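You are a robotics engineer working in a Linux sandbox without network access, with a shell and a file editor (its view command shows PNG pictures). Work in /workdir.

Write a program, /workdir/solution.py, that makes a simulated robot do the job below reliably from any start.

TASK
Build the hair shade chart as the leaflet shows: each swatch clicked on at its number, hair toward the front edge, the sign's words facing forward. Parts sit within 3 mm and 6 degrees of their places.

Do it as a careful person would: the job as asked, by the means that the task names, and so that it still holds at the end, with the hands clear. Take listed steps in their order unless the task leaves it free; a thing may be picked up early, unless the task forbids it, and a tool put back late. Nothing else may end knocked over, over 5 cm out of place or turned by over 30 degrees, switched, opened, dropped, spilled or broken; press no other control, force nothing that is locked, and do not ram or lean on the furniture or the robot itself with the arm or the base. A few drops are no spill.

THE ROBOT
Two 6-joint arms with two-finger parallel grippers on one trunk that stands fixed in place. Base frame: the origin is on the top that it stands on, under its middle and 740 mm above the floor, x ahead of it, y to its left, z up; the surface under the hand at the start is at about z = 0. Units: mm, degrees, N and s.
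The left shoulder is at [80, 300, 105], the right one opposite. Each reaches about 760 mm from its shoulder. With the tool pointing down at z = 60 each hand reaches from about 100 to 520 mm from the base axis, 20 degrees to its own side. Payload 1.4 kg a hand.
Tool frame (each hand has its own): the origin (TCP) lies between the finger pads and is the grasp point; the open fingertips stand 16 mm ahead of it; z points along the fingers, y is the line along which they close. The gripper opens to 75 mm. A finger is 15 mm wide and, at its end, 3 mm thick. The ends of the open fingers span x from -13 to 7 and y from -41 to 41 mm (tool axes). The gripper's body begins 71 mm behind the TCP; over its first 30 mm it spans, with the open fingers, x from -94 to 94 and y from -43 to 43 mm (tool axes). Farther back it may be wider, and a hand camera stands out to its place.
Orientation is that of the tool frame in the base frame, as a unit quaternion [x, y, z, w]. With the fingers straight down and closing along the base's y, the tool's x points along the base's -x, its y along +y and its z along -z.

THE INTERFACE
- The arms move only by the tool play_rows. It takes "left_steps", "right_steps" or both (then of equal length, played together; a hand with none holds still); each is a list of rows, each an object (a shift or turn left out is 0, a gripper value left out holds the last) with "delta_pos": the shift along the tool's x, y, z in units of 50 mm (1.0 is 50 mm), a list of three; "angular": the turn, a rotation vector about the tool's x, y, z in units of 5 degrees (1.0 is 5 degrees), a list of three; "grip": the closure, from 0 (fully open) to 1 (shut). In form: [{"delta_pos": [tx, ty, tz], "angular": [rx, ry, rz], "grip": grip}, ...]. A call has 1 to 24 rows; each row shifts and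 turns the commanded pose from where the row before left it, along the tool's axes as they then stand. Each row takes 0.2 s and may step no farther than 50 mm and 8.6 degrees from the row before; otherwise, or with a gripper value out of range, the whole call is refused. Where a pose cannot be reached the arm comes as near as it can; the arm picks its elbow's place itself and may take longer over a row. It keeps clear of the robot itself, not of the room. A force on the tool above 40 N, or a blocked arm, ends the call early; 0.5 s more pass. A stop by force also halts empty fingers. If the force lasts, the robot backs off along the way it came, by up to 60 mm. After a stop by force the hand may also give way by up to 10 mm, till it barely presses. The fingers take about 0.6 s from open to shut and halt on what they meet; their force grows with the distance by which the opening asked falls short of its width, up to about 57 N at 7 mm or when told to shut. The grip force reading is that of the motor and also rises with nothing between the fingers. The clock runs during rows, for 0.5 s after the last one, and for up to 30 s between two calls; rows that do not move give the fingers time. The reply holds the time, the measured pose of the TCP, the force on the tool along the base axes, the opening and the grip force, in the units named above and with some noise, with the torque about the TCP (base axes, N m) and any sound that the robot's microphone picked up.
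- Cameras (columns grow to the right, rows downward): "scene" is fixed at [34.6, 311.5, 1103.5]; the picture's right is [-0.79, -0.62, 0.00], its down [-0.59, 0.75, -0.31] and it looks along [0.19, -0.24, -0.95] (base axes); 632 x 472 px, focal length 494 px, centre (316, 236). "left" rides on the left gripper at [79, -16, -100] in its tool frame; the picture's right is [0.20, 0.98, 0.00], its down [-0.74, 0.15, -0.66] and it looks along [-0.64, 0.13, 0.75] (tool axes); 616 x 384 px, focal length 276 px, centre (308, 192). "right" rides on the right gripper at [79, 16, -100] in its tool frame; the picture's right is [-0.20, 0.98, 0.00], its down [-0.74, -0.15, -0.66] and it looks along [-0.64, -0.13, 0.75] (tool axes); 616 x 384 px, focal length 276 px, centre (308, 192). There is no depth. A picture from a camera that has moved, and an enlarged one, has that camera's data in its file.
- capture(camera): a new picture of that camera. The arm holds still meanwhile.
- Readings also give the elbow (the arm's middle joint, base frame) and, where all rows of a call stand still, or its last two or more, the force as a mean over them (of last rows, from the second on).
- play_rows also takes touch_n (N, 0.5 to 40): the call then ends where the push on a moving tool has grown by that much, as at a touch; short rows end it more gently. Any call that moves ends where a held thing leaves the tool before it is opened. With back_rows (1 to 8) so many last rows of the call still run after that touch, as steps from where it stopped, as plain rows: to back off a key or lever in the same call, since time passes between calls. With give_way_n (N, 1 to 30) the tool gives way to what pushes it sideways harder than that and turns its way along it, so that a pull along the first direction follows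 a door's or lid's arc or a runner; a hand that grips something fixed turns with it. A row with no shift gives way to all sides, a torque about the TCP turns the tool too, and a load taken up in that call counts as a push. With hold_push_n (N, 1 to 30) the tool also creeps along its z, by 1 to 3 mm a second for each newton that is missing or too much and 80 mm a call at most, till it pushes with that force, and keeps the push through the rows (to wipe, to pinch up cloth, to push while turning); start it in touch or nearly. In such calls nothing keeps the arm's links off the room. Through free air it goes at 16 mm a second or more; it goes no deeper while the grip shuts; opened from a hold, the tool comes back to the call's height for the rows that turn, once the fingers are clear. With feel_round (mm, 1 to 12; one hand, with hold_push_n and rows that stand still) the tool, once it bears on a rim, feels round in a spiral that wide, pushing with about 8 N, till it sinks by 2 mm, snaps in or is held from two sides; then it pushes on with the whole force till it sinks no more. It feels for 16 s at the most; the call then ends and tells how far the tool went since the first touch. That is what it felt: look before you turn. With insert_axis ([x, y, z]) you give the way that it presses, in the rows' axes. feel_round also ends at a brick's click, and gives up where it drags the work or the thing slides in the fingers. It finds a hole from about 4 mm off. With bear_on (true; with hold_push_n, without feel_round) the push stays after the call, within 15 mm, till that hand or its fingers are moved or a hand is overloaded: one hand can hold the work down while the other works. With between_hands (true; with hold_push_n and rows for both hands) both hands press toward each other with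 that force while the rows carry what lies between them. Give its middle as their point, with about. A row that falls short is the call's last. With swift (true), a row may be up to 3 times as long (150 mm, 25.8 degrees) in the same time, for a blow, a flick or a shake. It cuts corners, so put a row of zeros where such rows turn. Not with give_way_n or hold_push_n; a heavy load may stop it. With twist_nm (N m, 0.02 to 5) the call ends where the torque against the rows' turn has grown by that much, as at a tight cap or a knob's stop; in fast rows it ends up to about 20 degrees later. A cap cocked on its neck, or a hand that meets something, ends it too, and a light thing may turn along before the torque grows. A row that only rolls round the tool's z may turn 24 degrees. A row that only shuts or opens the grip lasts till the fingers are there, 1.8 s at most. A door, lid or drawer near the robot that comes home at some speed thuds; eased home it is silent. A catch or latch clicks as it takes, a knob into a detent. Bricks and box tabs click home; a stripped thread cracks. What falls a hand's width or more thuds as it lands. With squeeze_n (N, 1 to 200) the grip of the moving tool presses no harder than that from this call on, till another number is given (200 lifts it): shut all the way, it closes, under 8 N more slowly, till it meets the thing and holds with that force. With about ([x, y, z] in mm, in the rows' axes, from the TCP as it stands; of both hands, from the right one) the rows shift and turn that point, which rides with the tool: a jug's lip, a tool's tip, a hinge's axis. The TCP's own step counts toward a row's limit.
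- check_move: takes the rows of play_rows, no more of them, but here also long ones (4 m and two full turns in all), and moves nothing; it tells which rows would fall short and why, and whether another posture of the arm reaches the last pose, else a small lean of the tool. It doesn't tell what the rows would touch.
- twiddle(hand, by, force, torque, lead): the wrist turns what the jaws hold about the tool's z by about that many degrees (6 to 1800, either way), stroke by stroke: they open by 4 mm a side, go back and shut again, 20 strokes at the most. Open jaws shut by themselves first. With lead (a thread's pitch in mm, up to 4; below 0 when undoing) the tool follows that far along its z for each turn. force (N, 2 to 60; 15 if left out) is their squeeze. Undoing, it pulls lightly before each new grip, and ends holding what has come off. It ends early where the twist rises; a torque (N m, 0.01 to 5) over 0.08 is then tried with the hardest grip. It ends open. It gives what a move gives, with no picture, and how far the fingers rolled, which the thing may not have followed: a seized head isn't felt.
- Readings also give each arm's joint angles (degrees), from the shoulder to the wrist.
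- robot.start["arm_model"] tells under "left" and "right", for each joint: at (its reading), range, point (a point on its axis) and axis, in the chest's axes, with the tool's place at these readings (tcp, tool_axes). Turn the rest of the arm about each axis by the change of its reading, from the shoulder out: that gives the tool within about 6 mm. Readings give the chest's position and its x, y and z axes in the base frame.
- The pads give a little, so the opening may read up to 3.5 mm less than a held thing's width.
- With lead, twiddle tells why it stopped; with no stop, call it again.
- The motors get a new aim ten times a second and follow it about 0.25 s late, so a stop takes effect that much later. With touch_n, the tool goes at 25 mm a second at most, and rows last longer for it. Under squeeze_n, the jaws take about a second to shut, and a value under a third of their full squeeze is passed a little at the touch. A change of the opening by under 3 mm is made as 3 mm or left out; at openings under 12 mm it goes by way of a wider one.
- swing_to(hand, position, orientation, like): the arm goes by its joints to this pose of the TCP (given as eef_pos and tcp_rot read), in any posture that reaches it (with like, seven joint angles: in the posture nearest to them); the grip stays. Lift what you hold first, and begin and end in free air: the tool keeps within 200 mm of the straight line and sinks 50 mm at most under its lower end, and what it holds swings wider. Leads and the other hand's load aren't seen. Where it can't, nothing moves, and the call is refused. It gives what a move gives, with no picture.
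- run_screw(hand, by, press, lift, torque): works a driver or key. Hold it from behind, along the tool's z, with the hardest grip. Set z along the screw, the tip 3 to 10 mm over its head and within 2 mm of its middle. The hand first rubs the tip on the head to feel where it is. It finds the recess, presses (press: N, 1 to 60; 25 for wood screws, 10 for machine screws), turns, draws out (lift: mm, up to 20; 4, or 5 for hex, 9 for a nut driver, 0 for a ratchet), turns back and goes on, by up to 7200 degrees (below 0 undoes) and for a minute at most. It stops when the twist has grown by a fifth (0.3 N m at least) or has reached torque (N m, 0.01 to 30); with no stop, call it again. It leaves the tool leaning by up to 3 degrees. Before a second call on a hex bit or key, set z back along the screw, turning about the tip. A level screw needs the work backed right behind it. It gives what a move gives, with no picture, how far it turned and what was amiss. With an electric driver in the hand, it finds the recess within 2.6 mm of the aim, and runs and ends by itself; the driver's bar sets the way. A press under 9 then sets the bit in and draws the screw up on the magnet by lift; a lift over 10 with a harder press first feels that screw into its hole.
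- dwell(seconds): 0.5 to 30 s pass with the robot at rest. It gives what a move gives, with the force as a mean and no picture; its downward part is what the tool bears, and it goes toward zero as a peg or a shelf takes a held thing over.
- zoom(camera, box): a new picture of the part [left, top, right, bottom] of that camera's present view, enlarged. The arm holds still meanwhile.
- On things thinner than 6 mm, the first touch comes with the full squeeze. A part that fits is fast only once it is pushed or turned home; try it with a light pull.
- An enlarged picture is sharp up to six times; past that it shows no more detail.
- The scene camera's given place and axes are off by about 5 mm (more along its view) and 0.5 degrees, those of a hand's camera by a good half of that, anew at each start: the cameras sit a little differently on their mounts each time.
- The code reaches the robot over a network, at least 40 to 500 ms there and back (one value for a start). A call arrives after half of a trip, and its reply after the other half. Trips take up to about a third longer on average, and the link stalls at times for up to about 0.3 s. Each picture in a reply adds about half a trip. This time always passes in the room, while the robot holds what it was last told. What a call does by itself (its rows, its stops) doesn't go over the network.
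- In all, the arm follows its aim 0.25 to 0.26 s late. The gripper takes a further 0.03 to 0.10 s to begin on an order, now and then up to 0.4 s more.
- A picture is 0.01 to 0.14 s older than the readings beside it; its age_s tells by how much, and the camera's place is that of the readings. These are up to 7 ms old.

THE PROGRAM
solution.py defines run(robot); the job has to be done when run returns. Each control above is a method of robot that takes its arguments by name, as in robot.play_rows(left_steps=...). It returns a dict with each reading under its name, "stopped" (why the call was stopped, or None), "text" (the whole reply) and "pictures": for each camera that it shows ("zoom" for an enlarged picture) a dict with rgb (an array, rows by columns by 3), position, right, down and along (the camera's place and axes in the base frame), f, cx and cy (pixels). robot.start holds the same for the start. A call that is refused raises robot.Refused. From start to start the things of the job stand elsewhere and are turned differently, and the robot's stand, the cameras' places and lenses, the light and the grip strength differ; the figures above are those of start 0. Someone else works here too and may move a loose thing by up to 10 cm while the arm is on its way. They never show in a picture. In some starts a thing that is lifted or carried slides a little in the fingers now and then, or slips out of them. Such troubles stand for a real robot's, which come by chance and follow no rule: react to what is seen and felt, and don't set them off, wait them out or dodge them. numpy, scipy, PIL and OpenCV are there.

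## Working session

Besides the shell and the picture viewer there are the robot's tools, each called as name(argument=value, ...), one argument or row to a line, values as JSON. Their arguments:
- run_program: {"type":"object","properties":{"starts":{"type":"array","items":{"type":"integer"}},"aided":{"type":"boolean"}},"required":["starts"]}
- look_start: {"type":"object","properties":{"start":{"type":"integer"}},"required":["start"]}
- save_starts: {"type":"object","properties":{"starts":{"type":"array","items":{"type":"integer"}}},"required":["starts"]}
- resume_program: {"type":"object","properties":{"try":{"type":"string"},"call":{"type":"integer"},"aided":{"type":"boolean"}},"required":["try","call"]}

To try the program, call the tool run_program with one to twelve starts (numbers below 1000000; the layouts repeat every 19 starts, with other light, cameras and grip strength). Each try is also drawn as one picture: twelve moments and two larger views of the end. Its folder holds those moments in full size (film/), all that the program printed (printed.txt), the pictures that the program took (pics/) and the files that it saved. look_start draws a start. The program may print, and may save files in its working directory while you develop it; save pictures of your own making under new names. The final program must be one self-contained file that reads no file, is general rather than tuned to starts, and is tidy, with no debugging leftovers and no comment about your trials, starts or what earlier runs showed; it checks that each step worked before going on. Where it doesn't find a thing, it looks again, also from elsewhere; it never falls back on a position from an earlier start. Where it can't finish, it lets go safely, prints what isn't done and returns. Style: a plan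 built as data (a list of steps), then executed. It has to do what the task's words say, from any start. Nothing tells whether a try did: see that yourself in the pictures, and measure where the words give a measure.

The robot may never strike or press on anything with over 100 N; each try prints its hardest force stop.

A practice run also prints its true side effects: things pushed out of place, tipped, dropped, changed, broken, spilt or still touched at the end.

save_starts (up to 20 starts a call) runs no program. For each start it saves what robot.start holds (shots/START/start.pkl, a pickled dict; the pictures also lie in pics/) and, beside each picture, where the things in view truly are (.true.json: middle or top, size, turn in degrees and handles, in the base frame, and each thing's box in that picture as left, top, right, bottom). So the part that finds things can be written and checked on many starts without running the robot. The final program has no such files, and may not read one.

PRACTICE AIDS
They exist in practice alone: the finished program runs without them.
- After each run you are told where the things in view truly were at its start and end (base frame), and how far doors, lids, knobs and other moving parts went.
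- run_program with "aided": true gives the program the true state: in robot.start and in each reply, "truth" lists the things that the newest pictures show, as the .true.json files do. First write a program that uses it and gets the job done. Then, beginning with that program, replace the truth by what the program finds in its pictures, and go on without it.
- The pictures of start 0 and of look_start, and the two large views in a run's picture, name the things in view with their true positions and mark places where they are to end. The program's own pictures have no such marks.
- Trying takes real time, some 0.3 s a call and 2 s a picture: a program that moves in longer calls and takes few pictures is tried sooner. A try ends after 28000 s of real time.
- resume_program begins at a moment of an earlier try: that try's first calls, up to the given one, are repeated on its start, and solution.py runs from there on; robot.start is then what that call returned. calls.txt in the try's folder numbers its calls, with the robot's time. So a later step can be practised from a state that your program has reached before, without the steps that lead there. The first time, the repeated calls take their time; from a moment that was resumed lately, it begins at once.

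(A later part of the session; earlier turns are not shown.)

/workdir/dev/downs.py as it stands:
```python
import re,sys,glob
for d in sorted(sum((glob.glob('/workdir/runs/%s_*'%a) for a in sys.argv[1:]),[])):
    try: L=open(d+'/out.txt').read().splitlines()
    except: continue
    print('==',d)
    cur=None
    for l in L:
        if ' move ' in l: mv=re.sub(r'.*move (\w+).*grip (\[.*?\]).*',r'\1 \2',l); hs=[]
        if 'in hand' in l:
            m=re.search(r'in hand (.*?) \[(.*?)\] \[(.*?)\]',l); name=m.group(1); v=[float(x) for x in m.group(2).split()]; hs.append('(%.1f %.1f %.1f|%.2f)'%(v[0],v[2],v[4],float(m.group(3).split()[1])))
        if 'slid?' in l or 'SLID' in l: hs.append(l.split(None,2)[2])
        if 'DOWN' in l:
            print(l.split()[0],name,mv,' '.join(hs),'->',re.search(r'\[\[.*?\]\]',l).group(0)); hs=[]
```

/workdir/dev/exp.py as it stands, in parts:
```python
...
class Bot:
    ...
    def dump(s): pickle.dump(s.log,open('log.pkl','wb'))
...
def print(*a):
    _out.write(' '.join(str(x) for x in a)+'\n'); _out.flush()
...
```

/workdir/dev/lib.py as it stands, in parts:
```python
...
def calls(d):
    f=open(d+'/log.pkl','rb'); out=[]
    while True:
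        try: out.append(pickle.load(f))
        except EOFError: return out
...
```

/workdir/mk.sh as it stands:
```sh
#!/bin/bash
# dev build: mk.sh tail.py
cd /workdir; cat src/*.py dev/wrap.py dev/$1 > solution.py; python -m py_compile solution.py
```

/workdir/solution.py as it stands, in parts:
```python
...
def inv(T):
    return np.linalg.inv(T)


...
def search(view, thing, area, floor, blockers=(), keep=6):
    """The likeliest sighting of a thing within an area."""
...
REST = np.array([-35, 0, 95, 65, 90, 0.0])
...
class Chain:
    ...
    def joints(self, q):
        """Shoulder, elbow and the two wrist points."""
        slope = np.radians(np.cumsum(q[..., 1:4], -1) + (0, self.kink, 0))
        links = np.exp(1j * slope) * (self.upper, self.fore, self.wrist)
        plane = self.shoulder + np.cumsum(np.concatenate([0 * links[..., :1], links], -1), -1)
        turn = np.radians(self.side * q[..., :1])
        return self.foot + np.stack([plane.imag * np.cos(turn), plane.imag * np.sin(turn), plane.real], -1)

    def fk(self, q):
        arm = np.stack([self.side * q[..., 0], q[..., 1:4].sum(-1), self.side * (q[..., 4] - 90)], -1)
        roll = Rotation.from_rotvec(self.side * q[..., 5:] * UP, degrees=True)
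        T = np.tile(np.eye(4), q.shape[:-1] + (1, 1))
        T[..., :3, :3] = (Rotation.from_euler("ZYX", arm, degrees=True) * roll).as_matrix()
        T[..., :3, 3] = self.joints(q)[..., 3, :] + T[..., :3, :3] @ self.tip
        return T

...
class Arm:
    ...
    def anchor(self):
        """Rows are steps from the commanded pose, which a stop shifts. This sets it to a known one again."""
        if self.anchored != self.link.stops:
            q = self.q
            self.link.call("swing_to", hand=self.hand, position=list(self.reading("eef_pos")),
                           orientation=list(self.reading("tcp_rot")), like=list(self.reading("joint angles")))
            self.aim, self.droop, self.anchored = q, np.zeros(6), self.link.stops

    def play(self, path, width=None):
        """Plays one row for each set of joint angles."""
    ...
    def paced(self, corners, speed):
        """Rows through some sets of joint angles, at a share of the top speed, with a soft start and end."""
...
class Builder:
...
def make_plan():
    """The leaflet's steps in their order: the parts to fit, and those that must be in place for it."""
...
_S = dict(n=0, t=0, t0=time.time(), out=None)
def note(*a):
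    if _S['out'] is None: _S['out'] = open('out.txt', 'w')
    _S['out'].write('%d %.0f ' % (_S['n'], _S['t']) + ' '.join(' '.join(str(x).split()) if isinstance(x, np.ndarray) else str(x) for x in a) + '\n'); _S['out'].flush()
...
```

View /workdir/v/a.png

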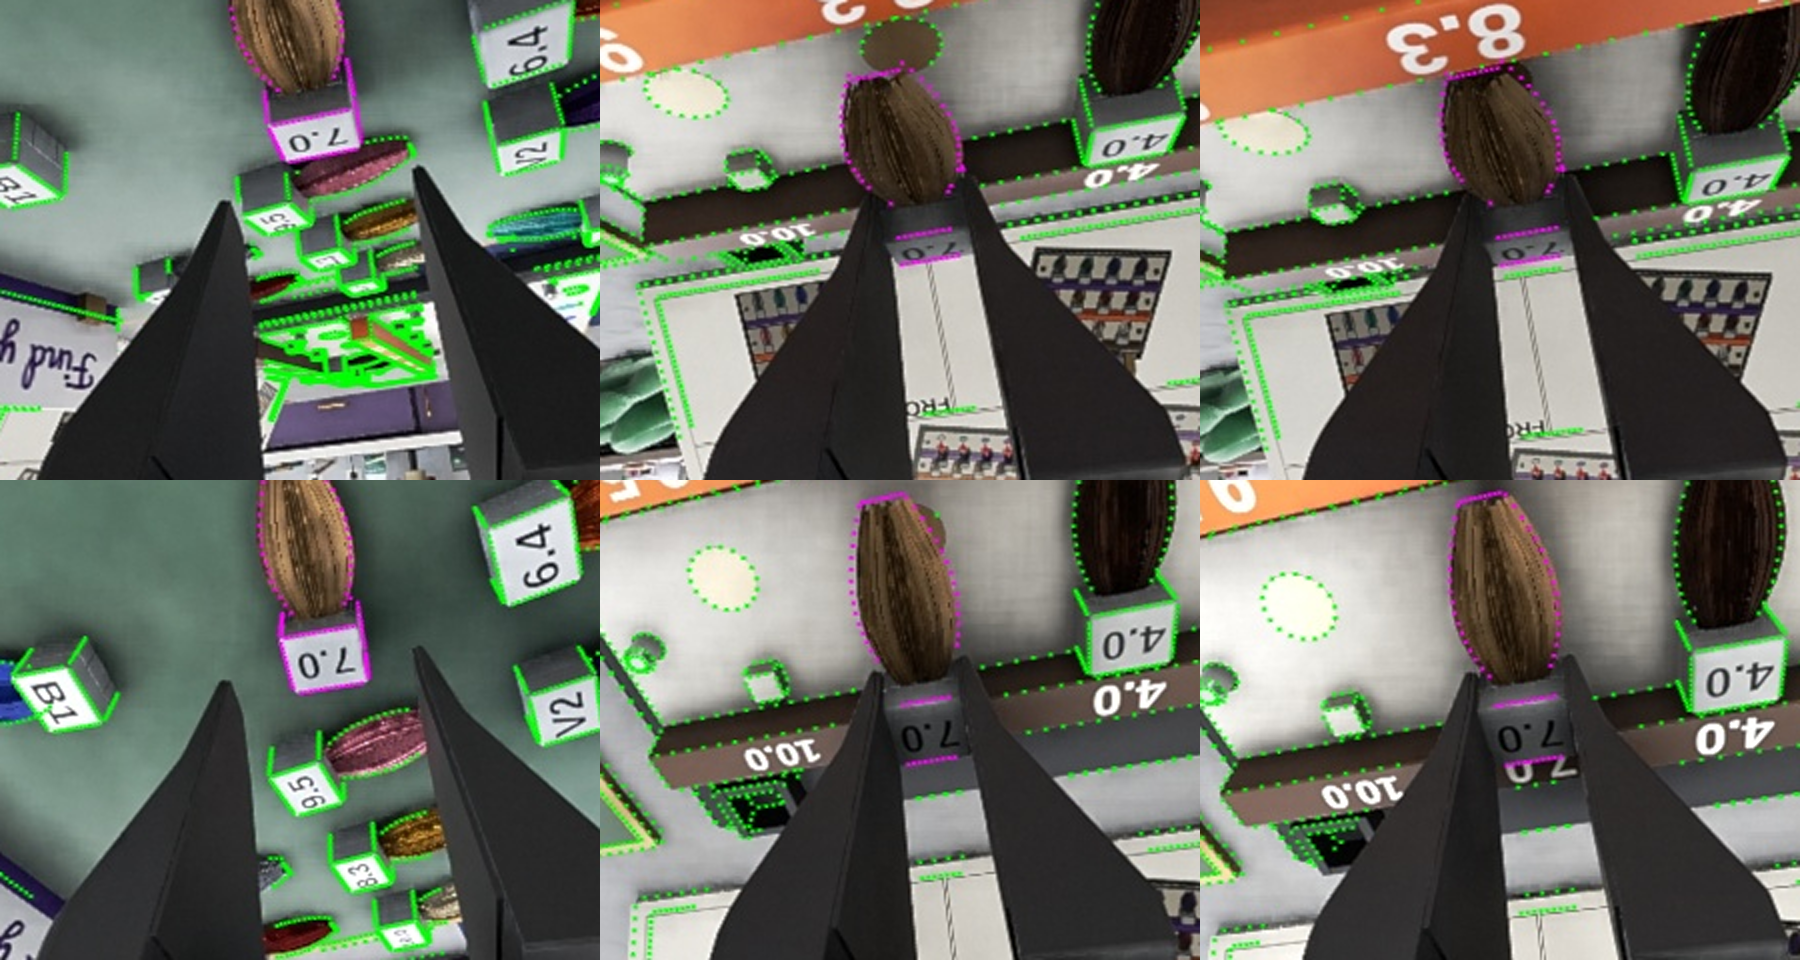

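```bash
cd /workdir && grep -h -B1 -A1 "slid?" runs/01[07]*/out.txt runs/00[5-9]*/out.txt 2>/dev/null | grep -E "in hand|slid|SLID" | cut -c1-150 | head -70; grep -h "!!" runs/01[07]*/out.txt | sed 's/^[0-9]* [0-9]* *!! //' | sort | uniq -c | sort -rn | head -20
```

```text
527 1485   in hand swatch V2 [ 0.7 0. -0.06 -0. -0.8 0. ] [0.19 0.59 0.13]
527 1485   slid? swatch V2 [ 4.38 -0.25 3.02 0.05 33.2 0.11] [0.11 0.6 0. ]
563 1576   in hand swatch T3 [-0.31 -0. 0.37 0.01 1.24 -0.01] [ 0.17 0.61 -0.02]
563 1576   slid? swatch T3 [-0.06 0. 0.17 -0.03 3.5 0.03] [ 0.17 0.77 -0.01]
594 1663   in hand left post [-0.3 -0.8 -0.51 0.02 0.55 0.31] [0.46 0.6 0.35]
594 1663   slid? left post [-0.2 -0.79 -0.67 0.06 0.66 0.34] [0.46 0.6 0.35]
619 1725   in hand left post [-0.2 0.44 0.55 -0.33 0.6 -0.13] [0.3 0.62 0.17]
619 1725   slid? left post [-1.23 0.58 1.79 -0.47 1.68 -0.2 ] [0.3 0.63 0.17]
99 233   in hand swatch 1.0 [-1.53 0. -0.81 0.01 -0.49 -0.01] [0.16 0.61 0.02]
99 233   slid? swatch 1.0 [ 5.49 0.45 3.69 -0.06 25.72 0.01] [ 0.12 0.65 -0.11]
101 237   in hand swatch 1.0 [-1.51 -0. -0.87 -0. -0.62 0. ] [ 0.15 0.59 -0.01]
101 237   slid? swatch 1.0 [ 4.97 0.01 4.47 -0.02 25.55 -0.06] [ 0.13 0.67 -0.15]
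148 341   in hand swatch 10.0 [-0.15 -0.14 0.22 -0. 0.81 0. ] [0.14 0.62 0.39]
148 341   slid? swatch 10.0 [-0.6 0. -0.9 0.02 -5.1 -0.03] [0.15 0.93 0.23]
353 816   in hand left post [-0.92 0.18 -0.09 -0.15 -0.03 -0.04] [0.41 0.59 0.35]
353 816   slid? left post [-2.33 0.27 1.77 -0.25 3.33 -0.09] [0.39 0.66 0.35]
384 890   in hand sign [-2.24 -0.52 -0.1 -0.31 0.89 -0.5 ] [0.39 0.53 0. ]
384 890   slid? sign [-4. -0.76 0.45 -0.5 1.62 -0.47] [0.39 0.66 0. ]
96 213   in hand swatch 1.0 [ 0.6 0. 0.02 0.01 -0.39 -0.01] [0.14 0.62 0.07]
96 213   slid? swatch 1.0 [ 0.39 0. 0.15 0. -1.76 -0. ] [0.14 0.64 0.08]
176 390   in hand swatch 5.6 [ 0.87 0.23 0.36 -0.03 -0.09 0.1 ] [ 0.54 0.53 -0.06]
176 390   slid? swatch 5.6 [-0.3 -0.16 2.65 -0.01 11.19 0.07] [0.54 0.79 0.03]
283 634   in hand swatch 9.5 [-0.51 0. 0.1 0.03 0.74 -0.04] [0.16 0.56 0.39]
283 634   slid? swatch 9.5 [-0.37 -0. -0.1 -0.05 3.24 0.07] [0.15 0.7 0.39]
310 695   in hand swatch V2 [ 0.5 -0. -0.12 0.01 -0.78 -0.01] [ 0.17 0.58 -0.06]
310 695   slid? swatch V2 [ 0.26 -0. -0.01 0.07 -3.11 -0.08] [ 0.17 0.7 -0. ]
325 730   in hand swatch B1 [ 0.49 0. -0.22 -0.02 -0.75 0.02] [0.15 0.6 0.21]
325 730   slid? swatch B1 [ 5.07 -0.19 6.21 0.01 12.09 0.03] [ 0.14 0.71 -0.29]
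390 875   in hand left post [-0.98 0.14 -0.29 -0.17 -0.22 0.06] [0.31 0.55 0.35]
390 875   slid? left post [-1.43 0.18 0.29 -0.44 0.01 0.12] [0.31 0.55 0.35]
421 949   in hand right post [-0.55 -0.33 0.37 0.02 0.07 0.1 ] [0.3 0.58 0.09]
421 949   slid? right post [-2.21 -0.76 3.04 0.1 1.49 0.32] [0.3 0.64 0.17]
104 252   in hand swatch 1.0 [-0.24 -0. -0.31 -0. -0.43 0. ] [0.14 0.56 0.1 ]
104 252   slid? swatch 1.0 [-1.1 -0. -0.65 -0.08 3.13 0.09] [0.16 0.67 0.28]
177 422   in hand swatch 5.6 [-0.31 0. -0.42 0.01 -0.76 -0.01] [0.18 0.57 0.19]
177 422   slid? swatch 5.6 [ 4.62 0.2 3.8 -0.02 3.65 -0.02] [ 0.17 0.65 -0.27]
179 426   in hand swatch 5.6 [-0.24 0. -0.37 0.01 -0.71 -0.01] [0.18 0.56 0.14]
179 426   slid? swatch 5.6 [-0.35 0. -0.51 0.05 -2.9 -0.06] [0.18 0.67 0.21]
183 436   in hand swatch 5.6 [-0.13 -0. -0.07 -0.02 -0.05 0.02] [0.17 0.46 0.03]
183 436   slid? swatch 5.6 [ 4.88 0.12 3.41 -0. 3.75 -0.03] [ 0.15 0.62 -0.31]
186 444   in hand swatch 5.6 [-0.09 -0. 0.02 -0.02 0.13 0.03] [0.18 0.53 0.03]
186 444   slid? swatch 5.6 [ 4.89 0.12 3.42 -0. 3.84 -0.04] [ 0.15 0.62 -0.29]
291 661   in hand swatch V2 [ 1.03 0. 0.5 0.01 0.06 -0.02] [0.2 0.57 0.2 ]
291 661   slid? swatch V2 [-1.87 0.02 3.99 -0. -3.44 -0. ] [0.21 0.68 0.17]
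372 855   in hand left post [-0.41 -0.16 -0.15 -0.02 -0.03 0.03] [0.34 0.6 0. ]
372 855   slid? left post [ -7.99 -0.26 2.79 -0.07 -11.15 -0.08] [0.32 0.4 0. ]
384 884   in hand left post [-0.92 -0.14 0.61 0.05 -0.06 -0.1 ] [0.29 0.59 0. ]
384 884   slid? left post [-4.6 0.56 4.64 -0.34 3.21 -0.18] [0.29 0.69 0. ]
386 888   in hand left post [-0.81 -0.14 0.43 0.15 -0.26 -0.17] [0.29 0.55 0.09]
386 888   slid? left post [-2.34 0.31 2.48 0.07 0.73 -0.13] [0.28 0.54 0.09]
639 1277   in hand swatch T3 [ 0.86 -0.05 1.1 0.04 0.57 -0.09] [0.57 0.58 0.04]
639 1277   slid? swatch T3 [-0.32 -0.32 2.82 0.12 3.13 -0.07] [0.6 0.69 0.16]
639 1277   SLID
713 1428   in hand left post [ 0.4 -0.44 0.4 0.24 -0.24 -0.07] [0.46 0.31 0.35]
713 1428   slid? left post [ 4.22 -0.47 2.84 0.38 -15.53 -0.02] [0.5 0.61 0. ]
713 1428   SLID
839 1728   in hand sign [ 0.86 -0.37 -0.06 -0.28 -0.25 -0.29] [0.39 0.59 0. ]
839 1728   slid? sign [-0.25 -0.14 -2.19 -0.18 -1.37 -0.26] [0.38 0.59 0. ]
457 911   in hand left post [-0.37 0.09 -0.37 -0.14 -0.08 0.03] [0.5 0.6 0.7]
457 911   slid? left post [-0.05 0.01 -0.77 -0.2 -0.3 0.02] [0.5 0.6 0.7]
730 1549   in hand sign [-2.17 -0.67 -0.19 -0.4 1.07 -0.12] [0.43 0.58 0. ]
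730 1549   slid? sign [-2.19 -0.6 -0.94 -0.47 1.29 0.04] [0.42 0.57 0. ]
733 1554   in hand sign [-2.19 -0.69 0.12 -0.34 1.16 -0.18] [0.41 0.57 0. ]
733 1554   slid? sign [-2.52 -0.88 0.9 -0.47 1.11 -0.1 ] [0.42 0.58 0. ]
738 1563   in hand sign [-2.22 -0.64 -0.11 -0.41 1.36 -0.19] [0.34 0.55 0. ]
738 1563   slid? sign [-1.65 -0.31 -2.92 -0.46 2.01 0.12] [0.32 0.55 0. ]
743 1573   in hand sign [-1.86 -0.55 -0.39 -0.42 0.28 -0.34] [0.3 0.55 0. ]
743 1573   slid? sign [-8.74 0.51 3.87 -0.19 3.34 0.69] [0.31 0.57 0. ]
747 1582   in hand sign [ 1.54 -0.28 0.15 -0.36 0.13 -0.27] [0.34 0.51 0. ]
747 1582   slid? sign [-9.66 0.36 5.02 -0.16 3.5 0.38] [0.35 0.62 0. ]
    106 {'heard': 'snap'}
      1 {'stopped': 'stopped in row 8 (right hand): the held thing left the tool; the commanded pose is now the measured one'}
      1 {'stopped': 'stopped in row 6 (right hand): the held thing left the tool; the commanded pose is now the measured one'}
      1 {'stopped': 'stopped in row 4 (left hand): the held thing left the tool; the commanded pose is now the measured one'}
      1 {'stopped': 'stopped in row 1 (right hand): the force on the tool passed its limit at 40 N (the readings are from after the stop); the commanded pose is now the measured one'}
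      1 {'heard': 'pop'}
```

```bash
cd /workdir && python dev/downs.py 017 010 | grep -v "swatch" | cut -c1-230 | head -120
```

```text
== /workdir/runs/010_start2
38 natural strip left [ 0. -0.13 -0.99] (-0.6 -0.2 -0.1|0.79) (-0.6 -0.2 -0.1|0.77) -> [[-0.88 -0.57 0.03] [-0.81 -0.58 -0.6 ]]
52 warm strip left [ 0. -0.26 -0.97] (-1.2 0.6 -0.0|0.76) (-1.2 0.7 0.0|0.77) -> [[ 0.38 -0.24 -0.08] [-0.22 -0.24 -0.74]]
70 fashion strip left [ 0. -0.26 -0.97] (-1.0 0.5 0.2|0.80) (-1.0 0.5 0.1|0.81) -> [[ 0.39 -0.25 -0.16] [-0.05 -0.25 -0.45]]
622 left post left [ 0.38 0. -0.92] (-0.4 0.5 1.1|0.67) (-0.2 0.6 0.6|0.62) slid? left post [-1.23 0.58 1.79 -0.47 1.68 -0.2 ] [0.3 0.63 0.17] -> [[ 1.26 -0.36 -0.68]]
694 right post right [ 0. -0.26 -0.97] (-1.1 -0.5 0.6|0.66) (-1.0 -0.4 -0.0|0.71) -> [[2.04 0.5 0.51]]
710 sign right [ 0. 0.61 -0.79] (-1.4 0.0 0.5|0.71) (-1.4 0.1 0.5|0.68) -> [[ 0.92 1.14 43.08]]
713 sign right [ 0. 0.61 -0.79] (-1.4 0.1 0.6|0.65) -> [[ 1.08 -1.53 44.71]]
716 sign right [ 0. 0.61 -0.79] (-1.6 0.1 0.6|0.69) -> [[ 1.8 1.44 -0.21] [ 1.38 1.43 1.1 ]]
== /workdir/runs/010_start3
41 natural strip left [ 0. -0.13 -0.99] (-0.8 0.6 -0.1|0.85) (-0.7 0.5 -0.1|0.86) -> [[ 0.5 0.59 -0.6 ] [ 0.19 0.59 -2.04]]
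58 warm strip left [ 0. -0.13 -0.99] (-0.9 -0.4 0.3|0.88) (-1.0 -0.4 0.4|0.89) -> [[-0.68 -0.6 -0.54] [ 0.61 -0.63 -1.18]]
72 fashion strip left [ 0. -0.26 -0.97] (-0.2 0.5 -0.2|0.87) (-0.2 0.5 -0.2|0.87) -> [[ 0.51 -0.19 -0.51] [-0.35 -0.18 -0.61]]
358 left post left [ 0. -0.26 -0.97] (-0.9 -0.1 -0.0|0.59) slid? left post [-2.33 0.27 1.77 -0.25 3.33 -0.09] [0.39 0.66 0.35] (-1.1 0.1 -0.1|0.62) -> [[ 0.34 -0.5 -0.71]]
372 right post right [-0.38 0. -0.92] (-0.3 -0.1 0.2|0.70) (-0.5 0.1 -0.2|0.74) -> [[ 2. 0.05 -1.32]]
385 sign right [ 0. 0.71 -0.71] (-3.3 -0.3 1.2|0.63) (-2.2 -0.1 0.9|0.53) slid? sign [-4. -0.76 0.45 -0.5 1.62 -0.47] [0.39 0.66 0. ] -> [[ 0.18 1.67 45.62]]
388 sign right [ 0. 0.71 -0.71] (-3.4 0.1 1.4|0.65) -> [[ 0.37 -1.83 45.9 ]]
391 sign right [ 0. 0.71 -0.71] (-2.9 0.6 0.9|0.63) -> [[ 2.08 1.31 -0.15] [ 1.81 1.3 1.51]]
== /workdir/runs/010_start7
40 natural strip left [ 0. -0.13 -0.99] (-0.6 0.2 0.1|0.83) (-0.5 0.1 -0.0|0.84) -> [[-0.4 0.05 -1.63] [-0.26 0.04 -1.94]]
54 warm strip left [ 0. -0.26 -0.97] (-0.9 1.0 -0.1|0.84) (-0.9 1.0 -0.1|0.82) -> [[ 0.28 0.21 -1. ] [ 0.28 0.21 -0.71]]
70 fashion strip left [ 0. -0.26 -0.97] (-0.3 1.0 -0.2|0.84) (-0.3 1.0 -0.2|0.85) -> [[ 0.43 -0.15 -0.43] [-0.18 -0.14 -0.86]]
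391 left post left [ 0. -0.26 -0.97] (-0.9 -0.2 0.1|0.66) (-1.0 -0.3 -0.2|0.55) slid? left post [-1.43 0.18 0.29 -0.44 0.01 0.12] [0.31 0.55 0.35] -> [[-0.04 -1.15 -0.9 ]]
424 right post right [-0.38 0. -0.92] (-0.6 0.4 0.2|0.64) (-0.6 0.4 0.1|0.58) slid? right post [-2.21 -0.76 3.04 0.1 1.49 0.32] [0.3 0.64 0.17] -> [[ 1.32 1.08 -0.29]]
438 sign right [ 0. 0.71 -0.71] (-2.2 0.2 0.5|0.66) (-2.6 0.4 0.4|0.69) -> [[ 1.21 3.62 53.14]]
444 sign right [ 0. 0.71 -0.71] (-2.5 0.4 0.7|0.69) -> [[ 1.11 3.84 53.32]]
449 sign right [ 0. 0.71 -0.71] (-2.4 0.2 0.7|0.71) -> [[ 1.33 2.51 49.63]]
456 sign right [ 0. 0.71 -0.71] (-2.4 0.3 0.8|0.70) -> [[-0.43 -1.21 45.33]]
459 sign right [ 0. 0.71 -0.71] (-2.5 0.3 0.8|0.70) -> [[1.55 2.3 0.25] [0.87 2.29 2.26]]
== /workdir/runs/010_start9
43 natural strip left [ 0. -0.13 -0.99] (0.6 -0.2 -0.3|0.80) (0.7 -0.3 -0.3|0.79) -> [[-1.01 0.59 -0.41] [-0.73 0.58 0.1 ]]
60 warm strip left [ 0. -0.13 -0.99] (-1.4 -0.0 -0.2|0.79) (-1.4 0.0 -0.2|0.77) -> [[-1.02 -0.54 -0.88] [-0.2 -0.56 -1.17]]
76 fashion strip left [ 0. -0. -1.] (-1.2 0.4 -0.3|0.81) (-1.2 0.4 -0.2|0.84) -> [[-0.25 0.17 -0.42] [ 0.11 0.16 -0.83]]
390 left post left [ 0.26 0. -0.97] (-0.9 0.6 -0.1|0.59) slid? left post [-4.6 0.56 4.64 -0.34 3.21 -0.18] [0.29 0.69 0. ] (-0.8 0.4 -0.3|0.55) slid? left post [-2.34 0.31 2.48 0.07 0.73 -0.13] [0.28 0.54 0.09] -> [[ 0.85 -0.61 -0
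602 sign right [ 0. 0.61 -0.79] (-1.7 0.2 0.6|0.76) (-1.6 0.0 0.6|0.69) -> [[-0.14 1.65 46.11]]
605 sign right [ 0. 0.61 -0.79] (-1.5 -0.0 0.7|0.67) -> [[ 1.43 -3.21 46.74]]
608 sign right [ 0. 0.61 -0.79] (-1.5 0.1 0.8|0.66) -> [[ 0.61 1.07 -1.12] [ 0.32 1.07 -0.21]]
== /workdir/runs/017_start32
47 natural strip left [ 0. -0.26 -0.97] (-0.1 0.1 -0.0|0.70) (0.1 -0.2 -0.2|0.70) -> [[ 1.03 0.09 -0.11] [ 0.55 0.09 -1.88]]
63 warm strip left [ 0. -0.26 -0.97] (1.5 2.1 -0.3|0.67) (1.5 2.2 -0.3|0.71) -> [[-0.12 0.15 -0.24] [-0.15 0.15 -0.86]]
83 fashion strip left [ 0. -0.26 -0.97] (-0.6 0.2 -0.3|0.72) (-0.6 0.2 -0.4|0.69) -> [[ 0.01 -1.25 -0.05] [-0.29 -1.25 -1.04]]
759 left post right [ 0.71 0. -0.71] (-0.5 0.8 -0.5|0.76) (-0.5 0.8 -0.4|0.70) -> [[ 3.5 -0.55 11.1 ]]
763 left post right [ 0.71 0. -0.71] (-0.5 0.8 -0.3|0.69) -> [[ 2.79 -0.66 11.08]]
767 left post right [ 0.71 0. -0.71] (-0.4 0.9 -0.4|0.69) -> [[ 3.51 -0.78 11.08]]
771 left post right [ 0.71 0. -0.71] (-0.4 0.8 -0.3|0.67) -> [[-0.26 -0.96 0.27]]
789 right post right [ 0. -0.26 -0.97] (-1.4 0.6 0.9|0.75) (-1.2 0.1 0.7|0.69) -> [[ 0.34 -1.47 -0.65]]
833 sign right [ 0. 0.56 -0.83] (1.3 0.6 -0.2|0.64) (1.2 0.7 -0.1|0.64) -> [[-0.44 1.91 46.51]]
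837 sign right [ 0. 0.56 -0.83] (1.3 0.3 0.1|0.64) -> [[-0.38 -2.28 43.03]]
841 sign right [ 0. 0.56 -0.83] (0.9 -0.1 -0.2|0.59) slid? sign [-0.25 -0.14 -2.19 -0.18 -1.37 -0.26] [0.38 0.59 0. ] -> [[ 1.27 2.32 -0.28] [ 0.87 2.3 2.74]]
== /workdir/runs/017_start39
47 natural strip left [ 0. -0. -1.] (-0.6 0.1 -0.2|0.86) (-0.6 0.1 -0.2|0.87) -> [[-0.9 -0.35 -0.68] [-1. -0.36 -1.33]]
64 warm strip left [ 0. 0.26 -0.97] (-0.2 -0.2 0.3|0.94) (-0.1 -0.2 0.3|0.93) -> [[-0.45 0.12 -0.74] [-0.33 0.12 -0.9 ]]
82 fashion strip left [ 0. -0.13 -0.99] (-0.5 0.5 -0.0|0.87) (-0.5 0.6 -0.0|0.87) -> [[ 0.12 -0.49 0.46] [ 0.4 -0.47 -0.56]]
464 left post left [ 0. 0.26 -0.97] (-0.4 -0.4 -0.1|0.60) slid? left post [-0.05 0.01 -0.77 -0.2 -0.3 0.02] [0.5 0.6 0.7] (-0.5 -0.3 -0.3|0.70) -> [[ 0.92 0.29 -0.87]]
630 right post left [-0.38 0. -0.92] (-1.6 0.2 -0.2|0.64) (-1.0 -0.3 -0.8|0.72) -> [[ 1.62 0. -1.37]]
695 left post left [ 0. -0.38 -0.92] (-1.1 -0.3 0.1|0.73) (-1.9 -0.3 0.6|0.77) -> [[ 1.19 -0.65 0.59]]
736 sign right [ 0. 0.79 -0.61] (-2.2 -0.2 1.1|0.58) slid? sign [-2.19 -0.6 -0.94 -0.47 1.29 0.04] [0.42 0.57 0. ] (-2.2 0.1 1.2|0.57) slid? sign [-2.52 -0.88 0.9 -0.47 1.11 -0.1 ] [0.42 0.58 0. ] -> [[-0.74 1.52 39.55]]
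741 sign right [ 0. 0.79 -0.61] (-2.2 -0.1 1.4|0.55) slid? sign [-1.65 -0.31 -2.92 -0.46 2.01 0.12] [0.32 0.55 0. ] -> [[ 1.44 -0.46 43.29]]
745 sign right [ 0. 0.79 -0.61] (-1.9 -0.4 0.3|0.55) slid? sign [-8.74 0.51 3.87 -0.19 3.34 0.69] [0.31 0.57 0. ] -> [[1.16 3.55 1.35] [0.41 3.47 4.66]]
749 sign right [ 0. 0.79 -0.61] (1.5 0.1 0.1|0.51) slid? sign [-9.66 0.36 5.02 -0.16 3.5 0.38] [0.35 0.62 0. ] -> [[ 1.08 1.91 -1.38] [ 0.82 1.89 0.31]]
== /workdir/runs/017_start40
47 natural strip left [ 0. -0.13 -0.99] (-0.4 0.4 -0.0|0.70) (-0.4 0.3 0.0|0.72) -> [[ 0.93 -0.86 -0.21] [ 0.11 -0.87 -0.63]]
64 warm strip left [ 0. -0.13 -0.99] (-0.4 0.1 -0.1|0.76) (-0.4 0.1 -0.1|0.76) -> [[-1.09 0.34 -0.89] [-0.68 0.34 -1.62]]
84 fashion strip left [ 0. -0.26 -0.97] (4.2 5.5 -0.6|0.60) slid? fashion strip [ 3.06 0.04 8.54 0.1 -1.09 -0.2 ] [0.5 0.74 0. ] (4.3 5.3 -0.7|0.58) slid? fashion strip [ 3.05 0.03 8.56 0.15 -1.15 -0.2 ] [0.49 0.73 0. ] -> [[-0.51
506 left post left [ 0.26 0. -0.97] (-0.8 0.7 0.6|0.71) (-0.3 0.5 -0.1|0.52) slid? left post [-1.48 0.42 2.26 -0.77 0.64 -0.03] [0.44 0.6 0.09] -> [[ 0.58 0.09 -0.51]]
550 right post right [-0.26 0. -0.97] (-0.7 -0.3 -0.2|0.86) (-0.9 -0.0 -0.1|0.75) -> [[ 1.57 -0.76 -0.93]]
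590 sign right [ 0. 0.66 -0.75] (-2.2 0.8 0.1|0.68) (-2.4 0.9 0.1|0.69) -> [[-0.89 3.51 44.72]]
596 sign right [ 0. 0.66 -0.75] (-2.5 1.0 0.1|0.64) -> [[-1.15 -0.63 44.03]]
600 sign right [ 0. 0.66 -0.75] (-2.4 1.1 0.2|0.65) -> [[ 0.87 1.66 -0.21] [ 0.3 1.66 1.5 ]]
== /workdir/runs/017_start44
47 natural strip left [ 0. -0.13 -0.99] (-0.1 0.1 -0.1|0.84) (-0.1 -0.0 -0.1|0.84) -> [[-0.19 -0.08 -0.72] [-0.99 -0.11 -1.11]]
64 warm strip left [ 0.12 0.13 -0.98] (1.2 -2.5 -0.5|0.85) (1.2 -2.5 -0.5|0.86) -> [[-0.36 0.23 0.09] [-0.17 0.24 -0.56]]
83 fashion strip left [ 0. -0.26 -0.97] (-0.3 0.5 0.0|0.87) (-0.3 0.5 0.0|0.87) -> [[ 0.79 -0.45 0.23] [ 0.28 -0.47 -0.54]]
478 left post left [ 0.38 0. -0.92] (0.3 0.2 0.4|0.69) (0.3 0.2 -0.0|0.68) -> [[ 1.4 -0.18 -0.74]]
497 right post right [ 0. -0.38 -0.92] (-1.5 0.3 0.6|0.62) slid? right post [-3.22 -0.47 2.52 0.53 2.17 0.04] [0.58 0.69 0.33] (-1.5 0.3 0.7|0.63) -> [[-0.02 2.77 -0.71]]
540 sign right [ 0. 0.71 -0.71] (-0.1 0.1 0.2|0.68) (-0.2 0.2 0.3|0.67) -> [[-0.87 2.56 47.57]]
548 sign right [ 0. 0.71 -0.71] (-0.6 0.1 0.2|0.66) -> [[-0.66 -0.73 43.99]]
552 sign right [ 0. 0.71 -0.71] (-0.4 0.1 0.3|0.70) -> [[ 1.04 3.28 -1.4 ] [ 0.17 3.24 0.39]]
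== /workdir/runs/017_start47
49 natural strip left [ 0. -0.13 -0.99] (0.8 -0.4 -0.1|0.85) (0.7 -0.4 -0.0|0.82) -> [[-0.51 0.86 -1.28] [-1.02 0.87 -1.2 ]]
69 warm strip left [ 0. -0.13 -0.99] (-0.3 -0.2 -0.0|0.87) (-0.3 -0.2 -0.0|0.88) -> [[-0.61 0.13 -1.19] [-0.4 0.13 -1.08]]
87 fashion strip left [ 0. -0. -1.] (-0.8 -0.0 -0.0|0.86) (-0.9 -0.1 -0.0|0.89) -> [[-0.46 0.64 0.26] [ 0.21 0.63 0.26]]
682 left post left [ 0.5 0. -0.87] (0.3 -0.0 0.7|0.82) (0.1 0.2 0.6|0.73) -> [[ 0.85 -0. -0.91]]
701 right post right [ 0. -0.87 -0.5 ] (0.3 1.1 -0.1|0.73) (0.0 1.4 -0.2|0.73) -> [[-0.14 2.6 0.72]]
736 sign right [ 0. 0.71 -0.71] (-1.0 0.4 0.2|0.64) (-1.1 0.3 0.5|0.60) slid? sign [-1.26 -0.39 1.57 -0.39 0.88 -0.21] [0.38 0.61 0. ] -> [[ 0.92 1.9 45.28]]
741 sign right [ 0. 0.71 -0.71] (-1.3 0.3 0.4|0.57) slid? sign [-1.44 -0.38 1.19 -0.43 0.71 -0.15] [0.41 0.6 0. ] -> [[-0.23 -1.42 46.18]]
745 sign right [ 0. 0.71 -0.71] (-0.8 0.7 0.5|0.54) slid? sign [-1. -0.46 1.41 -0.4 2.61 0.02] [0.46 0.64 0. ] -> [[1.13 2.58 0.62] [0.38 2.61 2.9 ]]
```

```bash
cd /workdir/dev && cat lib.py | head -60; cat cmd.py; python - <<'E'
exec(open('lib.py').read())
C=calls('/workdir/runs/017_start47')
for c in C[352:358]:
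    print(c[0],c[1],len(c[2].get('right_steps',[])), {k:v for k,v in c[3].items() if k in('t','right_eef_pos','right_joint angles','right_wrist_force','left_eef_pos','stopped','right_elbow','left_joint angles')})
print(C[354][3]['text'])
E
```

```text
import glob, json, pickle, time, sys, os
for _f in sorted(glob.glob('/workdir/src/*.py')): exec(compile(open(_f).read(),_f,'exec'))
exec(open('/workdir/dev/wrap.py').read())
def note(*a): print(*a)
def snap(*a): pass
def called(*a): pass
def make_parts(): return [p for s in make_plan() for p in s.parts]
def record(*a): pass
def loadpic(f):
    f=f[:-4] if f.endswith('.png') else f
    p=json.load(open(f+'.json')); p={k:np.array(v) if isinstance(v,list) else v for k,v in p.items()}
    p['rgb']=cv2.imread(f+'.png')[:,:,::-1].copy(); return p
def save(im,n='a'): cv2.imwrite(f'/workdir/v/{n}.png',np.ascontiguousarray(im[:,:,::-1]) if im.ndim==3 else im)
def tile(ims,cols):
    h=max(i.shape[0] for i in ims); w=max(i.shape[1] for i in ims)
    M=np.zeros((h*((len(ims)+cols-1)//cols),w*cols,3),np.uint8)
    for k,i in enumerate(ims): M[k//cols*h:k//cols*h+i.shape[0],k%cols*w:k%cols*w+i.shape[1]]=i if i.ndim==3 else i[...,None]
    return M
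def draw(v,parts,blockers=(),s=1,im=None,col=(0,255,0),text=None):
    if im is None:
        im=v.rgb.copy(); im[v.covered>0]=im[v.covered>0]//2+np.array([40,0,0],np.uint8)
        im=cv2.resize(im,None,fx=s,fy=s,interpolation=cv2.INTER_CUBIC if s>1 else cv2.INTER_AREA)
    if parts:
        P,D=v.outline(parts,blockers); uv=v.project(P)
        for u in uv[v.shows(uv)]: cv2.circle(im,tuple(int(x) for x in np.rint(((u+.5)*s-.5)*16)),12,col,-1,cv2.LINE_AA,4)
    if text: cv2.putText(im,text,(3,12),0,.45,(255,255,0))
    return im
def rect(v,F,xr,yr,s):
    X,Y=np.meshgrid(np.arange(xr[1],xr[0],-1/s),np.arange(yr[1],yr[0],-1/s),indexing='ij')
    return v.colours(v.project(app(F,np.stack([X,Y,0*X],-1)))).astype(np.uint8)
def runpics(run):
    """(call, name, kw, readings, picture file) for each picture of a run that saved log.pkl"""
    d=glob.glob(f'/workdir/runs/{run:03d}_*')[0]
    log=pickle.load(open(d+'/log.pkl','rb'))
    fs=sorted([f for f in glob.glob(d+'/pics/*.png') if not os.path.basename(f).startswith('000_')],key=lambda f:int(os.path.basename(f).split('_')[0]))
    out=[];last=None
    for n,name,kw,e in log:
        if 'left_eef_pos' in e: last=e
        if name in('capture','zoom') and len(out)<len(fs): out.append((n,name,kw,last,fs[len(out)]))
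    return out,log
def readT(e,h): return pose(Rotation.from_quat(e[h+'_tcp_rot']).as_matrix(),e[h+'_eef_pos'])

def coverfingers(v,T,w):
    for s in(-1,1):
        P=np.array([(9,0,17),(-6,0,17),(9,4,17),(-6,4,17),(14,0,-65),(-65,0,-65),(18,26,-65),(-65,26,-65)],float)
        P[:,1]=s*(P[:,1]+w/2); v.cover(app(T,P),3*v.f/130)
    v.cover(app(T,grid([-94,5],[-60,60],[-66,-80])),5)
def mosaic(s):
    fs=sorted(glob.glob(f'/workdir/runs/006_start{s}/pics/*zoom.png'))
    return stitch(loadpic(sorted(glob.glob(f'/workdir/runs/006_start{s}/pics/*scene.png'))[-1]),[loadpic(f) for f in fs],3)
SV=[0,1,2,6,7,9,12,14,16,17]
def truth(s):
    T={}
    for cam in ['scene','left','right']:
        for t in json.load(open(f'/workdir/shots/{s%19}/pics/000_{cam}.true.json'))['things']: T[(t['name'],tuple(t['centre']))]=t
    return list(T.values())
def calls(d):
    f=open(d+'/log.pkl','rb'); out=[]
    while True:
        try: out.append(pickle.load(f))
exec(open('lib.py').read())
def commanded(d,hand):
    """commanded joint angles for each row of each call, by dead reckoning from the last swing or stop"""
    ch=Chain(*(lambda s:(s['arm_model'][hand],s['chest position']))(pickle.load(open('/workdir/shots/%s/start.pkl'%(d.split('start')[1] if os.path.exists('/workdir/shots/'+d.split('start')[1]) else 0),'rb')))); T=None; out={}
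    for n,name,kw,e in calls(d):
        if name=='swing_to' and kw['hand']==hand: T=pose(Rotation.from_quat(kw['orientation']).as_matrix(),kw['position'])
        if name=='play_rows' and hand+'_steps' in kw and T is not None:
            Q=[]
            for r in kw[hand+'_steps']: T=T@from_twist(np.r_[np.array(r['delta_pos'])*50,np.array(r['angular'])*5]); Q.append(np.r_[ch.ik(T),T[:3,3]])
            out[n]=(np.array(Q),ch.ik(readT(e,hand)),e)
            if e['stopped']: T=readT(e,hand)
    return out
if __name__=='__main__':
    o=commanded(rundir(17,47),'right')
    print(np.round(o[355][0],1),'\n',o[355][1],o[355][2]['right_eef_pos']); print(np.round(o[356][0][:2],1)); print(np.round(o[358][0][[0,-1]],1),o[358][1])
353 capture 0 {'stopped': None}
354 play_rows 12 {'stopped': None, 't': 668.4, 'left_eef_pos': [312.4, 478.9, 166.4], 'left_joint angles': [-35.4, 0.0, 0.0, 95.0, 65.2, 89.9, -0.1], 'right_eef_pos': [197.0, 191.1, 67.6], 'right_wrist_force': [0.1, -1.7, -0.2], 'right_joint angles': [76.4, 56.1, 0.0, 34.1, 82.1, 110.5, 80.0], 'right_elbow': [115.9, -67.1, 252.1]}
355 play_rows 16 {'stopped': None, 't': 670.6, 'left_eef_pos': [312.4, 478.9, 166.4], 'left_joint angles': [-35.4, 0.0, 0.0, 95.0, 65.2, 89.9, -0.1], 'right_eef_pos': [194.7, 191.6, 61.1], 'right_wrist_force': [-0.9, -0.2, 16.3], 'right_joint angles': [76.5, 54.6, 0.0, 38.4, 79.0, 110.1, 79.8], 'right_elbow': [115.1, -71.1, 258.0]}
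356 play_rows 11 {'stopped': None, 't': 671.4, 'left_eef_pos': [312.4, 478.9, 166.4], 'left_joint angles': [-35.4, 0.0, 0.0, 95.0, 65.2, 89.9, -0.1], 'right_eef_pos': [194.7, 191.6, 61.0], 'right_wrist_force': [0.1, 0.0, 15.2], 'right_joint angles': [76.5, 54.6, 0.0, 38.4, 79.0, 110.1, 79.8], 'right_elbow': [115.1, -71.1, 258.0]}
357 play_rows 16 {'stopped': None, 't': 672.4, 'left_eef_pos': [312.4, 478.9, 166.4], 'left_joint angles': [-35.4, 0.0, 0.0, 95.0, 65.2, 89.9, -0.1], 'right_eef_pos': [194.7, 191.6, 61.0], 'right_wrist_force': [0.0, -0.6, 15.3], 'right_joint angles': [76.5, 54.6, 0.0, 38.4, 79.0, 110.1, 79.8], 'right_elbow': [115.1, -71.1, 258.0]}
358 play_rows 21 {'stopped': None, 't': 677.5, 'left_eef_pos': [312.4, 478.9, 166.4], 'left_joint angles': [-35.4, 0.0, 0.0, 95.0, 65.2, 89.9, -0.1], 'right_eef_pos': [312.7, -477.0, 172.7], 'right_wrist_force': [1.4, -1.6, 1.0], 'right_joint angles': [-29.1, -0.8, 0.0, 95.1, 65.2, 101.4, 1.5], 'right_elbow': [73.9, -307.9, 369.1]}
t: 670.6
left_eef_pos: [312.4, 478.9, 166.4]
left_tcp_rot: [-0.299, 0.939, 0.051, 0.164]
left_wrist_force: [-0.4, 0.7, -0.5]
left_wrist_torque: [0.01, -0.03, 0.02]
left_gripper_width: 0.0
left_gripper_force: 40.4
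left_joint angles: [-35.4, 0.0, 0.0, 95.0, 65.2, 89.9, -0.1]
left_elbow: [76.0, 312.0, 368.9]
right_eef_pos: [194.7, 191.6, 61.1]
right_tcp_rot: [0.041, 0.981, 0.031, 0.185]
right_wrist_force: [-0.9, -0.2, 16.3]
right_wrist_torque: [-0.05, -0.02, -0.02]
right_gripper_width: 0.0
right_gripper_force: 40.3
right_joint angles: [76.5, 54.6, 0.0, 38.4, 79.0, 110.1, 79.8]
right_elbow: [115.1, -71.1, 258.0]
right hand out of reach, approached as far as the arm can: row 8 (row 8: the arm would meet the robot's body; short by 21.0 mm and 3.0 degrees)
right joints allow a turn about the tool's z of: [0.0, -20.0]
chest position: [-0.1, 0.1, 105.1]
chest axes: [[1.0, 0.0, 0.0001], [0.0, 1.0, 0.0001], [-0.0001, -0.0001, 1.0]]
stops so far: 1, the hardest at 40 N
```

```bash
cd /workdir/dev && python - <<'E'
exec(open('lib.py').read())
import collections
keys=collections.Counter()
for d in sorted(glob.glob('/workdir/runs/*')):
    if not os.path.exists(d+'/log.pkl'): continue
    try: C=calls(d)
    except Exception as e: continue
    for c in C:
        if not isinstance(c,tuple) or len(c)!=4: continue
        for k in c[3]: keys[k]+=1
        for k,v in c[3].items():
            if 'reach' in k or 'short' in k:
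                h=k.split()[0]
                print(os.path.basename(d),c[0],len(c[2].get(h+'_steps',[])),k[:12],v,c[3][h+'_joint angles'],c[3][h+'_eef_pos'])
print(keys)
E
```

```text
Traceback (most recent call last):
  File "<stdin>", line 14, in <module>
KeyError: 'right_joint angles'
```

```bash
cd /workdir/dev && python - <<'E'
exec(open('lib.py').read())
import collections
keys=collections.Counter()
for d in sorted(glob.glob('/workdir/runs/*')):
    if not os.path.exists(d+'/log.pkl'): continue
    try: C=calls(d)
    except Exception as e: continue
    for c in C:
        if not isinstance(c,tuple) or len(c)!=4: continue
        for k in c[3]: keys[k]+=1
        for k,v in c[3].items():
            if 'reach' in k or 'short' in k:
                h=k.split()[0]
                print(os.path.basename(d),c[0],c[1],len(c[2].get(h+'_steps',[])),k[:12],str(v)[:110],c[3].get(h+'_joint angles'),c[3].get(h+'_eef_pos'))
        if 'reach' in c[3].get('text','') and not any('reach' in k for k in c[3]): print('TEXT',os.path.basename(d),c[0],[l for l in c[3]['text'].splitlines() if 'reach' in l], [c[3].get(h+'_joint angles') for h in('left','right')])
print(keys)
E
```

```text
009_start3 121 check_move 2 right hand w row 2 (row 2: joint 4 at its end (1 is at the shoulder); short by 1379.0 mm and 0.0 degrees; no clear posture  None None
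TEXT 009_start3 121 ['right hand would fall short: row 2 (row 2: joint 4 at its end (1 is at the shoulder); short by 1379.0 mm and 0.0 degrees; no clear posture reaches the last pose from here)'] [None, None]
017_start47 355 play_rows 16 right hand o row 8 (row 8: the arm would meet the robot's body; short by 21.0 mm and 3.0 degrees) [76.5, 54.6, 0.0, 38.4, 79.0, 110.1, 79.8] [194.7, 191.6, 61.1]
017_start47 356 play_rows 11 right hand o row 1 (row 1: the arm would meet the robot's body; short by 5.0 mm and 0.0 degrees) [76.5, 54.6, 0.0, 38.4, 79.0, 110.1, 79.8] [194.7, 191.6, 61.0]
017_start47 357 play_rows 16 right hand o row 2 (row 2: the arm would meet the robot's body; short by 4.0 mm and 0.0 degrees) [76.5, 54.6, 0.0, 38.4, 79.0, 110.1, 79.8] [194.7, 191.6, 61.0]
Counter({'stopped': 7263, 'text': 7263, 't': 4525, 'left_eef_pos': 4525, 'left_tcp_rot': 4525, 'left_wrist_force': 4525, 'left_wrist_torque': 4525, 'left_gripper_width': 4525, 'left_gripper_force': 4525, 'left_joint angles': 4525, 'left_elbow': 4525, 'right_eef_pos': 4525, 'right_tcp_rot': 4525, 'right_wrist_force': 4525, 'right_wrist_torque': 4525, 'right_gripper_width': 4525, 'right_gripper_force': 4525, 'right_joint angles': 4525, 'right_elbow': 4525, 'chest position': 4525, 'chest axes': 4525, "right joints allow a turn about the tool's z of": 2843, "left joints allow a turn about the tool's z of": 1480, 'taken': 1434, '3.00 times; it has an f, cx and cy of its own': 1267, 'stops so far': 593, 'left_mean force': 535, 'right_mean force': 535, 'heard': 110, '1.88 times; it has an f, cx and cy of its own': 36, 'right hand out of reach, approached as far as the arm can': 3, 'the left tool went since the first touch': 2, 'stopped in row 16 (right hand)': 1, 'the right tool went since the first touch': 1, 'stopped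 in row 5 (right hand)': 1, 'stopped in row 3 (left hand)': 1, 'stopped in row 7 (right hand)': 1, 'stopped in row 5 (left hand)': 1, 'stopped in row 14 (right hand)': 1, 'right hand would fall short': 1, 'stopped in row 6 (right hand)': 1, 'stopped in row 8 (right hand)': 1, 'stopped in row 4 (left hand)': 1, 'stopped in row 1 (right hand)': 1})
```

```bash
cd /workdir && cat > dev/x5.py <<'E'
import re
def run(robot):
    _S['robot']=robot
    b=Builder(robot,[p for s in make_plan() for p in s.parts]); out=[]
    for arm in b.arms: arm.anchor(); arm.play(arm.paced([REST],1))
    for arm in b.arms[::-1]:
        note(arm.chain.limits)
        home=np.array([45,10,85,70,90,0.]); arm.play(arm.paced([home],1))
        def first(q1,q2,lo,hi,pitch):
            a=np.array([lo,q1,q2,pitch-q1-q2,90,0.]); z=a+(hi-lo,0,0,0,0,0)
            Q=np.vstack([np.linspace(arm.aim,a*(0,1,1,1,1,1)+(45,0,0,0,0,0),7),np.linspace(a,z,17)])
            P=arm.chain.fk(Q); rows=[{"delta_pos": list(x[:3] / 50), "angular": list(x[3:] / 5)} for x in map(to_twist, inv(P[:-1]) @ P[1:])]
            r=robot.check_move(**{arm.hand+'_steps':rows}); m=re.search(r'\(row (\d+): ([^;]*)',r['text'])
            return (Q[int(m.group(1))],m.group(2)) if m else (None,'')
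        for q1 in (range(10,81,7) if arm.hand=='right' else (24,45,59,73)):
            for q2 in ((20,40,60,80,100) if arm.hand=='right' else (40,80)):
                pitch=np.clip(175,q1+q2-80,q1+q2+80)
                try:
                    q,why=first(q1,q2,56,104,pitch)
                    if q is not None and q[0]>56:
                        q2_,why2=first(q1,q2,q[0]-4,q[0],pitch)
                        if q2_ is not None: q,why=q2_,why2
                except robot.Refused as e: q,why=None,str(e)
                note(arm.hand,q1,q2,q,why,None if q is None else arm.chain.joints(q)[1:3]); out.append((arm.hand,q1,q2,q,why))
        arm.play(arm.paced([REST],1))
    pickle.dump(out,open('guard.pkl','wb'))
    raise RuntimeError('experiment over')
E
./mk.sh x5.py; cp solution.py /tmp/x5_solution.py
```

```text
(no output)
```

run_program(
  starts=[47],
)

```text
start 47: the program crashed; ended at 26 s after 119 calls; force stops 0; side effects: none; picture: runs/018_start47/film.png
truly, at the start (base frame, mm): chart base middle [295.0, 102.0, 15.0], turned -91.0 degrees; sign post middle [392.0, -221.0, 41.0], turned 139.0 degrees; chart sign middle [420.0, -190.0, 37.0], turned -90.0 degrees; fashion shade strip middle [285.0, 430.0, 16.0], turned -90.0 degrees; natural shade strip middle [177.0, 430.0, 16.0], turned -90.0 degrees; warm shade strip middle [393.0, 430.0, 16.0], turned -90.0 degrees; hair swatch middle [240.0, -263.0, 14.0], turned -44.0 degrees; hair swatch middle [335.0, -188.0, 14.0], turned -90.0 degrees; hair swatch middle [163.0, -135.0, 14.0], turned -90.0 degrees; hair swatch middle [249.0, -82.0, 14.0], turned -90.0 degrees; hair swatch middle [343.0, -83.0, 14.0], turned -127.0 degrees; hair swatch middle [166.0, -242.0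, 14.0], turned 67.0 degrees; hair swatch middle [249.0, -135.0, 14.0], turned -90.0 degrees; hair swatch middle [249.0, -188.0, 14.0], turned -90.0 degrees; hair swatch middle [163.0, -188.0, 14.0], turned -90.0 degrees; hair swatch middle [335.0, -241.0, 14.0], turned -90.0 degrees
truly, at the end (base frame, mm): chart base middle [295.0, 102.0, 15.0], turned -91.0 degrees; sign post middle [392.0, -221.0, 41.0], turned 139.0 degrees; sign post middle [172.0, -356.0, 35.0], turned -62.0 degrees; chart sign middle [420.0, -190.0, 37.0], turned -90.0 degrees; fashion shade strip middle [285.0, 430.0, 16.0], turned -90.0 degrees; natural shade strip middle [177.0, 430.0, 16.0], turned -90.0 degrees; warm shade strip middle [393.0, 430.0, 16.0], turned -90.0 degrees; hair swatch middle [240.0, -263.0, 14.0], turned -44.0 degrees; hair swatch middle [335.0, -188.0, 14.0], turned -90.0 degrees; hair swatch middle [163.0, -135.0, 14.0], turned -90.0 degrees; hair swatch middle [249.0, -82.0, 14.0], turned -90.0 degrees; hair swatch middle [343.0, -83.0, 14.0], turned -127.0 degrees; hair swatch middle [166.0, -242.0, 14.0], turned 67.0 degrees; hair swatch middle [249.0, -135.0, 14.0], turned -90.0 degrees; hair swatch middle [249.0, -188.0, 14.0], turned -90.0 degrees; hair swatch middle [163.0, -188.0, 14.0], turned -90.0 degrees
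Traceback (most recent call last):
  File "solution.py", line 1915, in run
    raise RuntimeError('experiment over')
RuntimeError: experiment over
```

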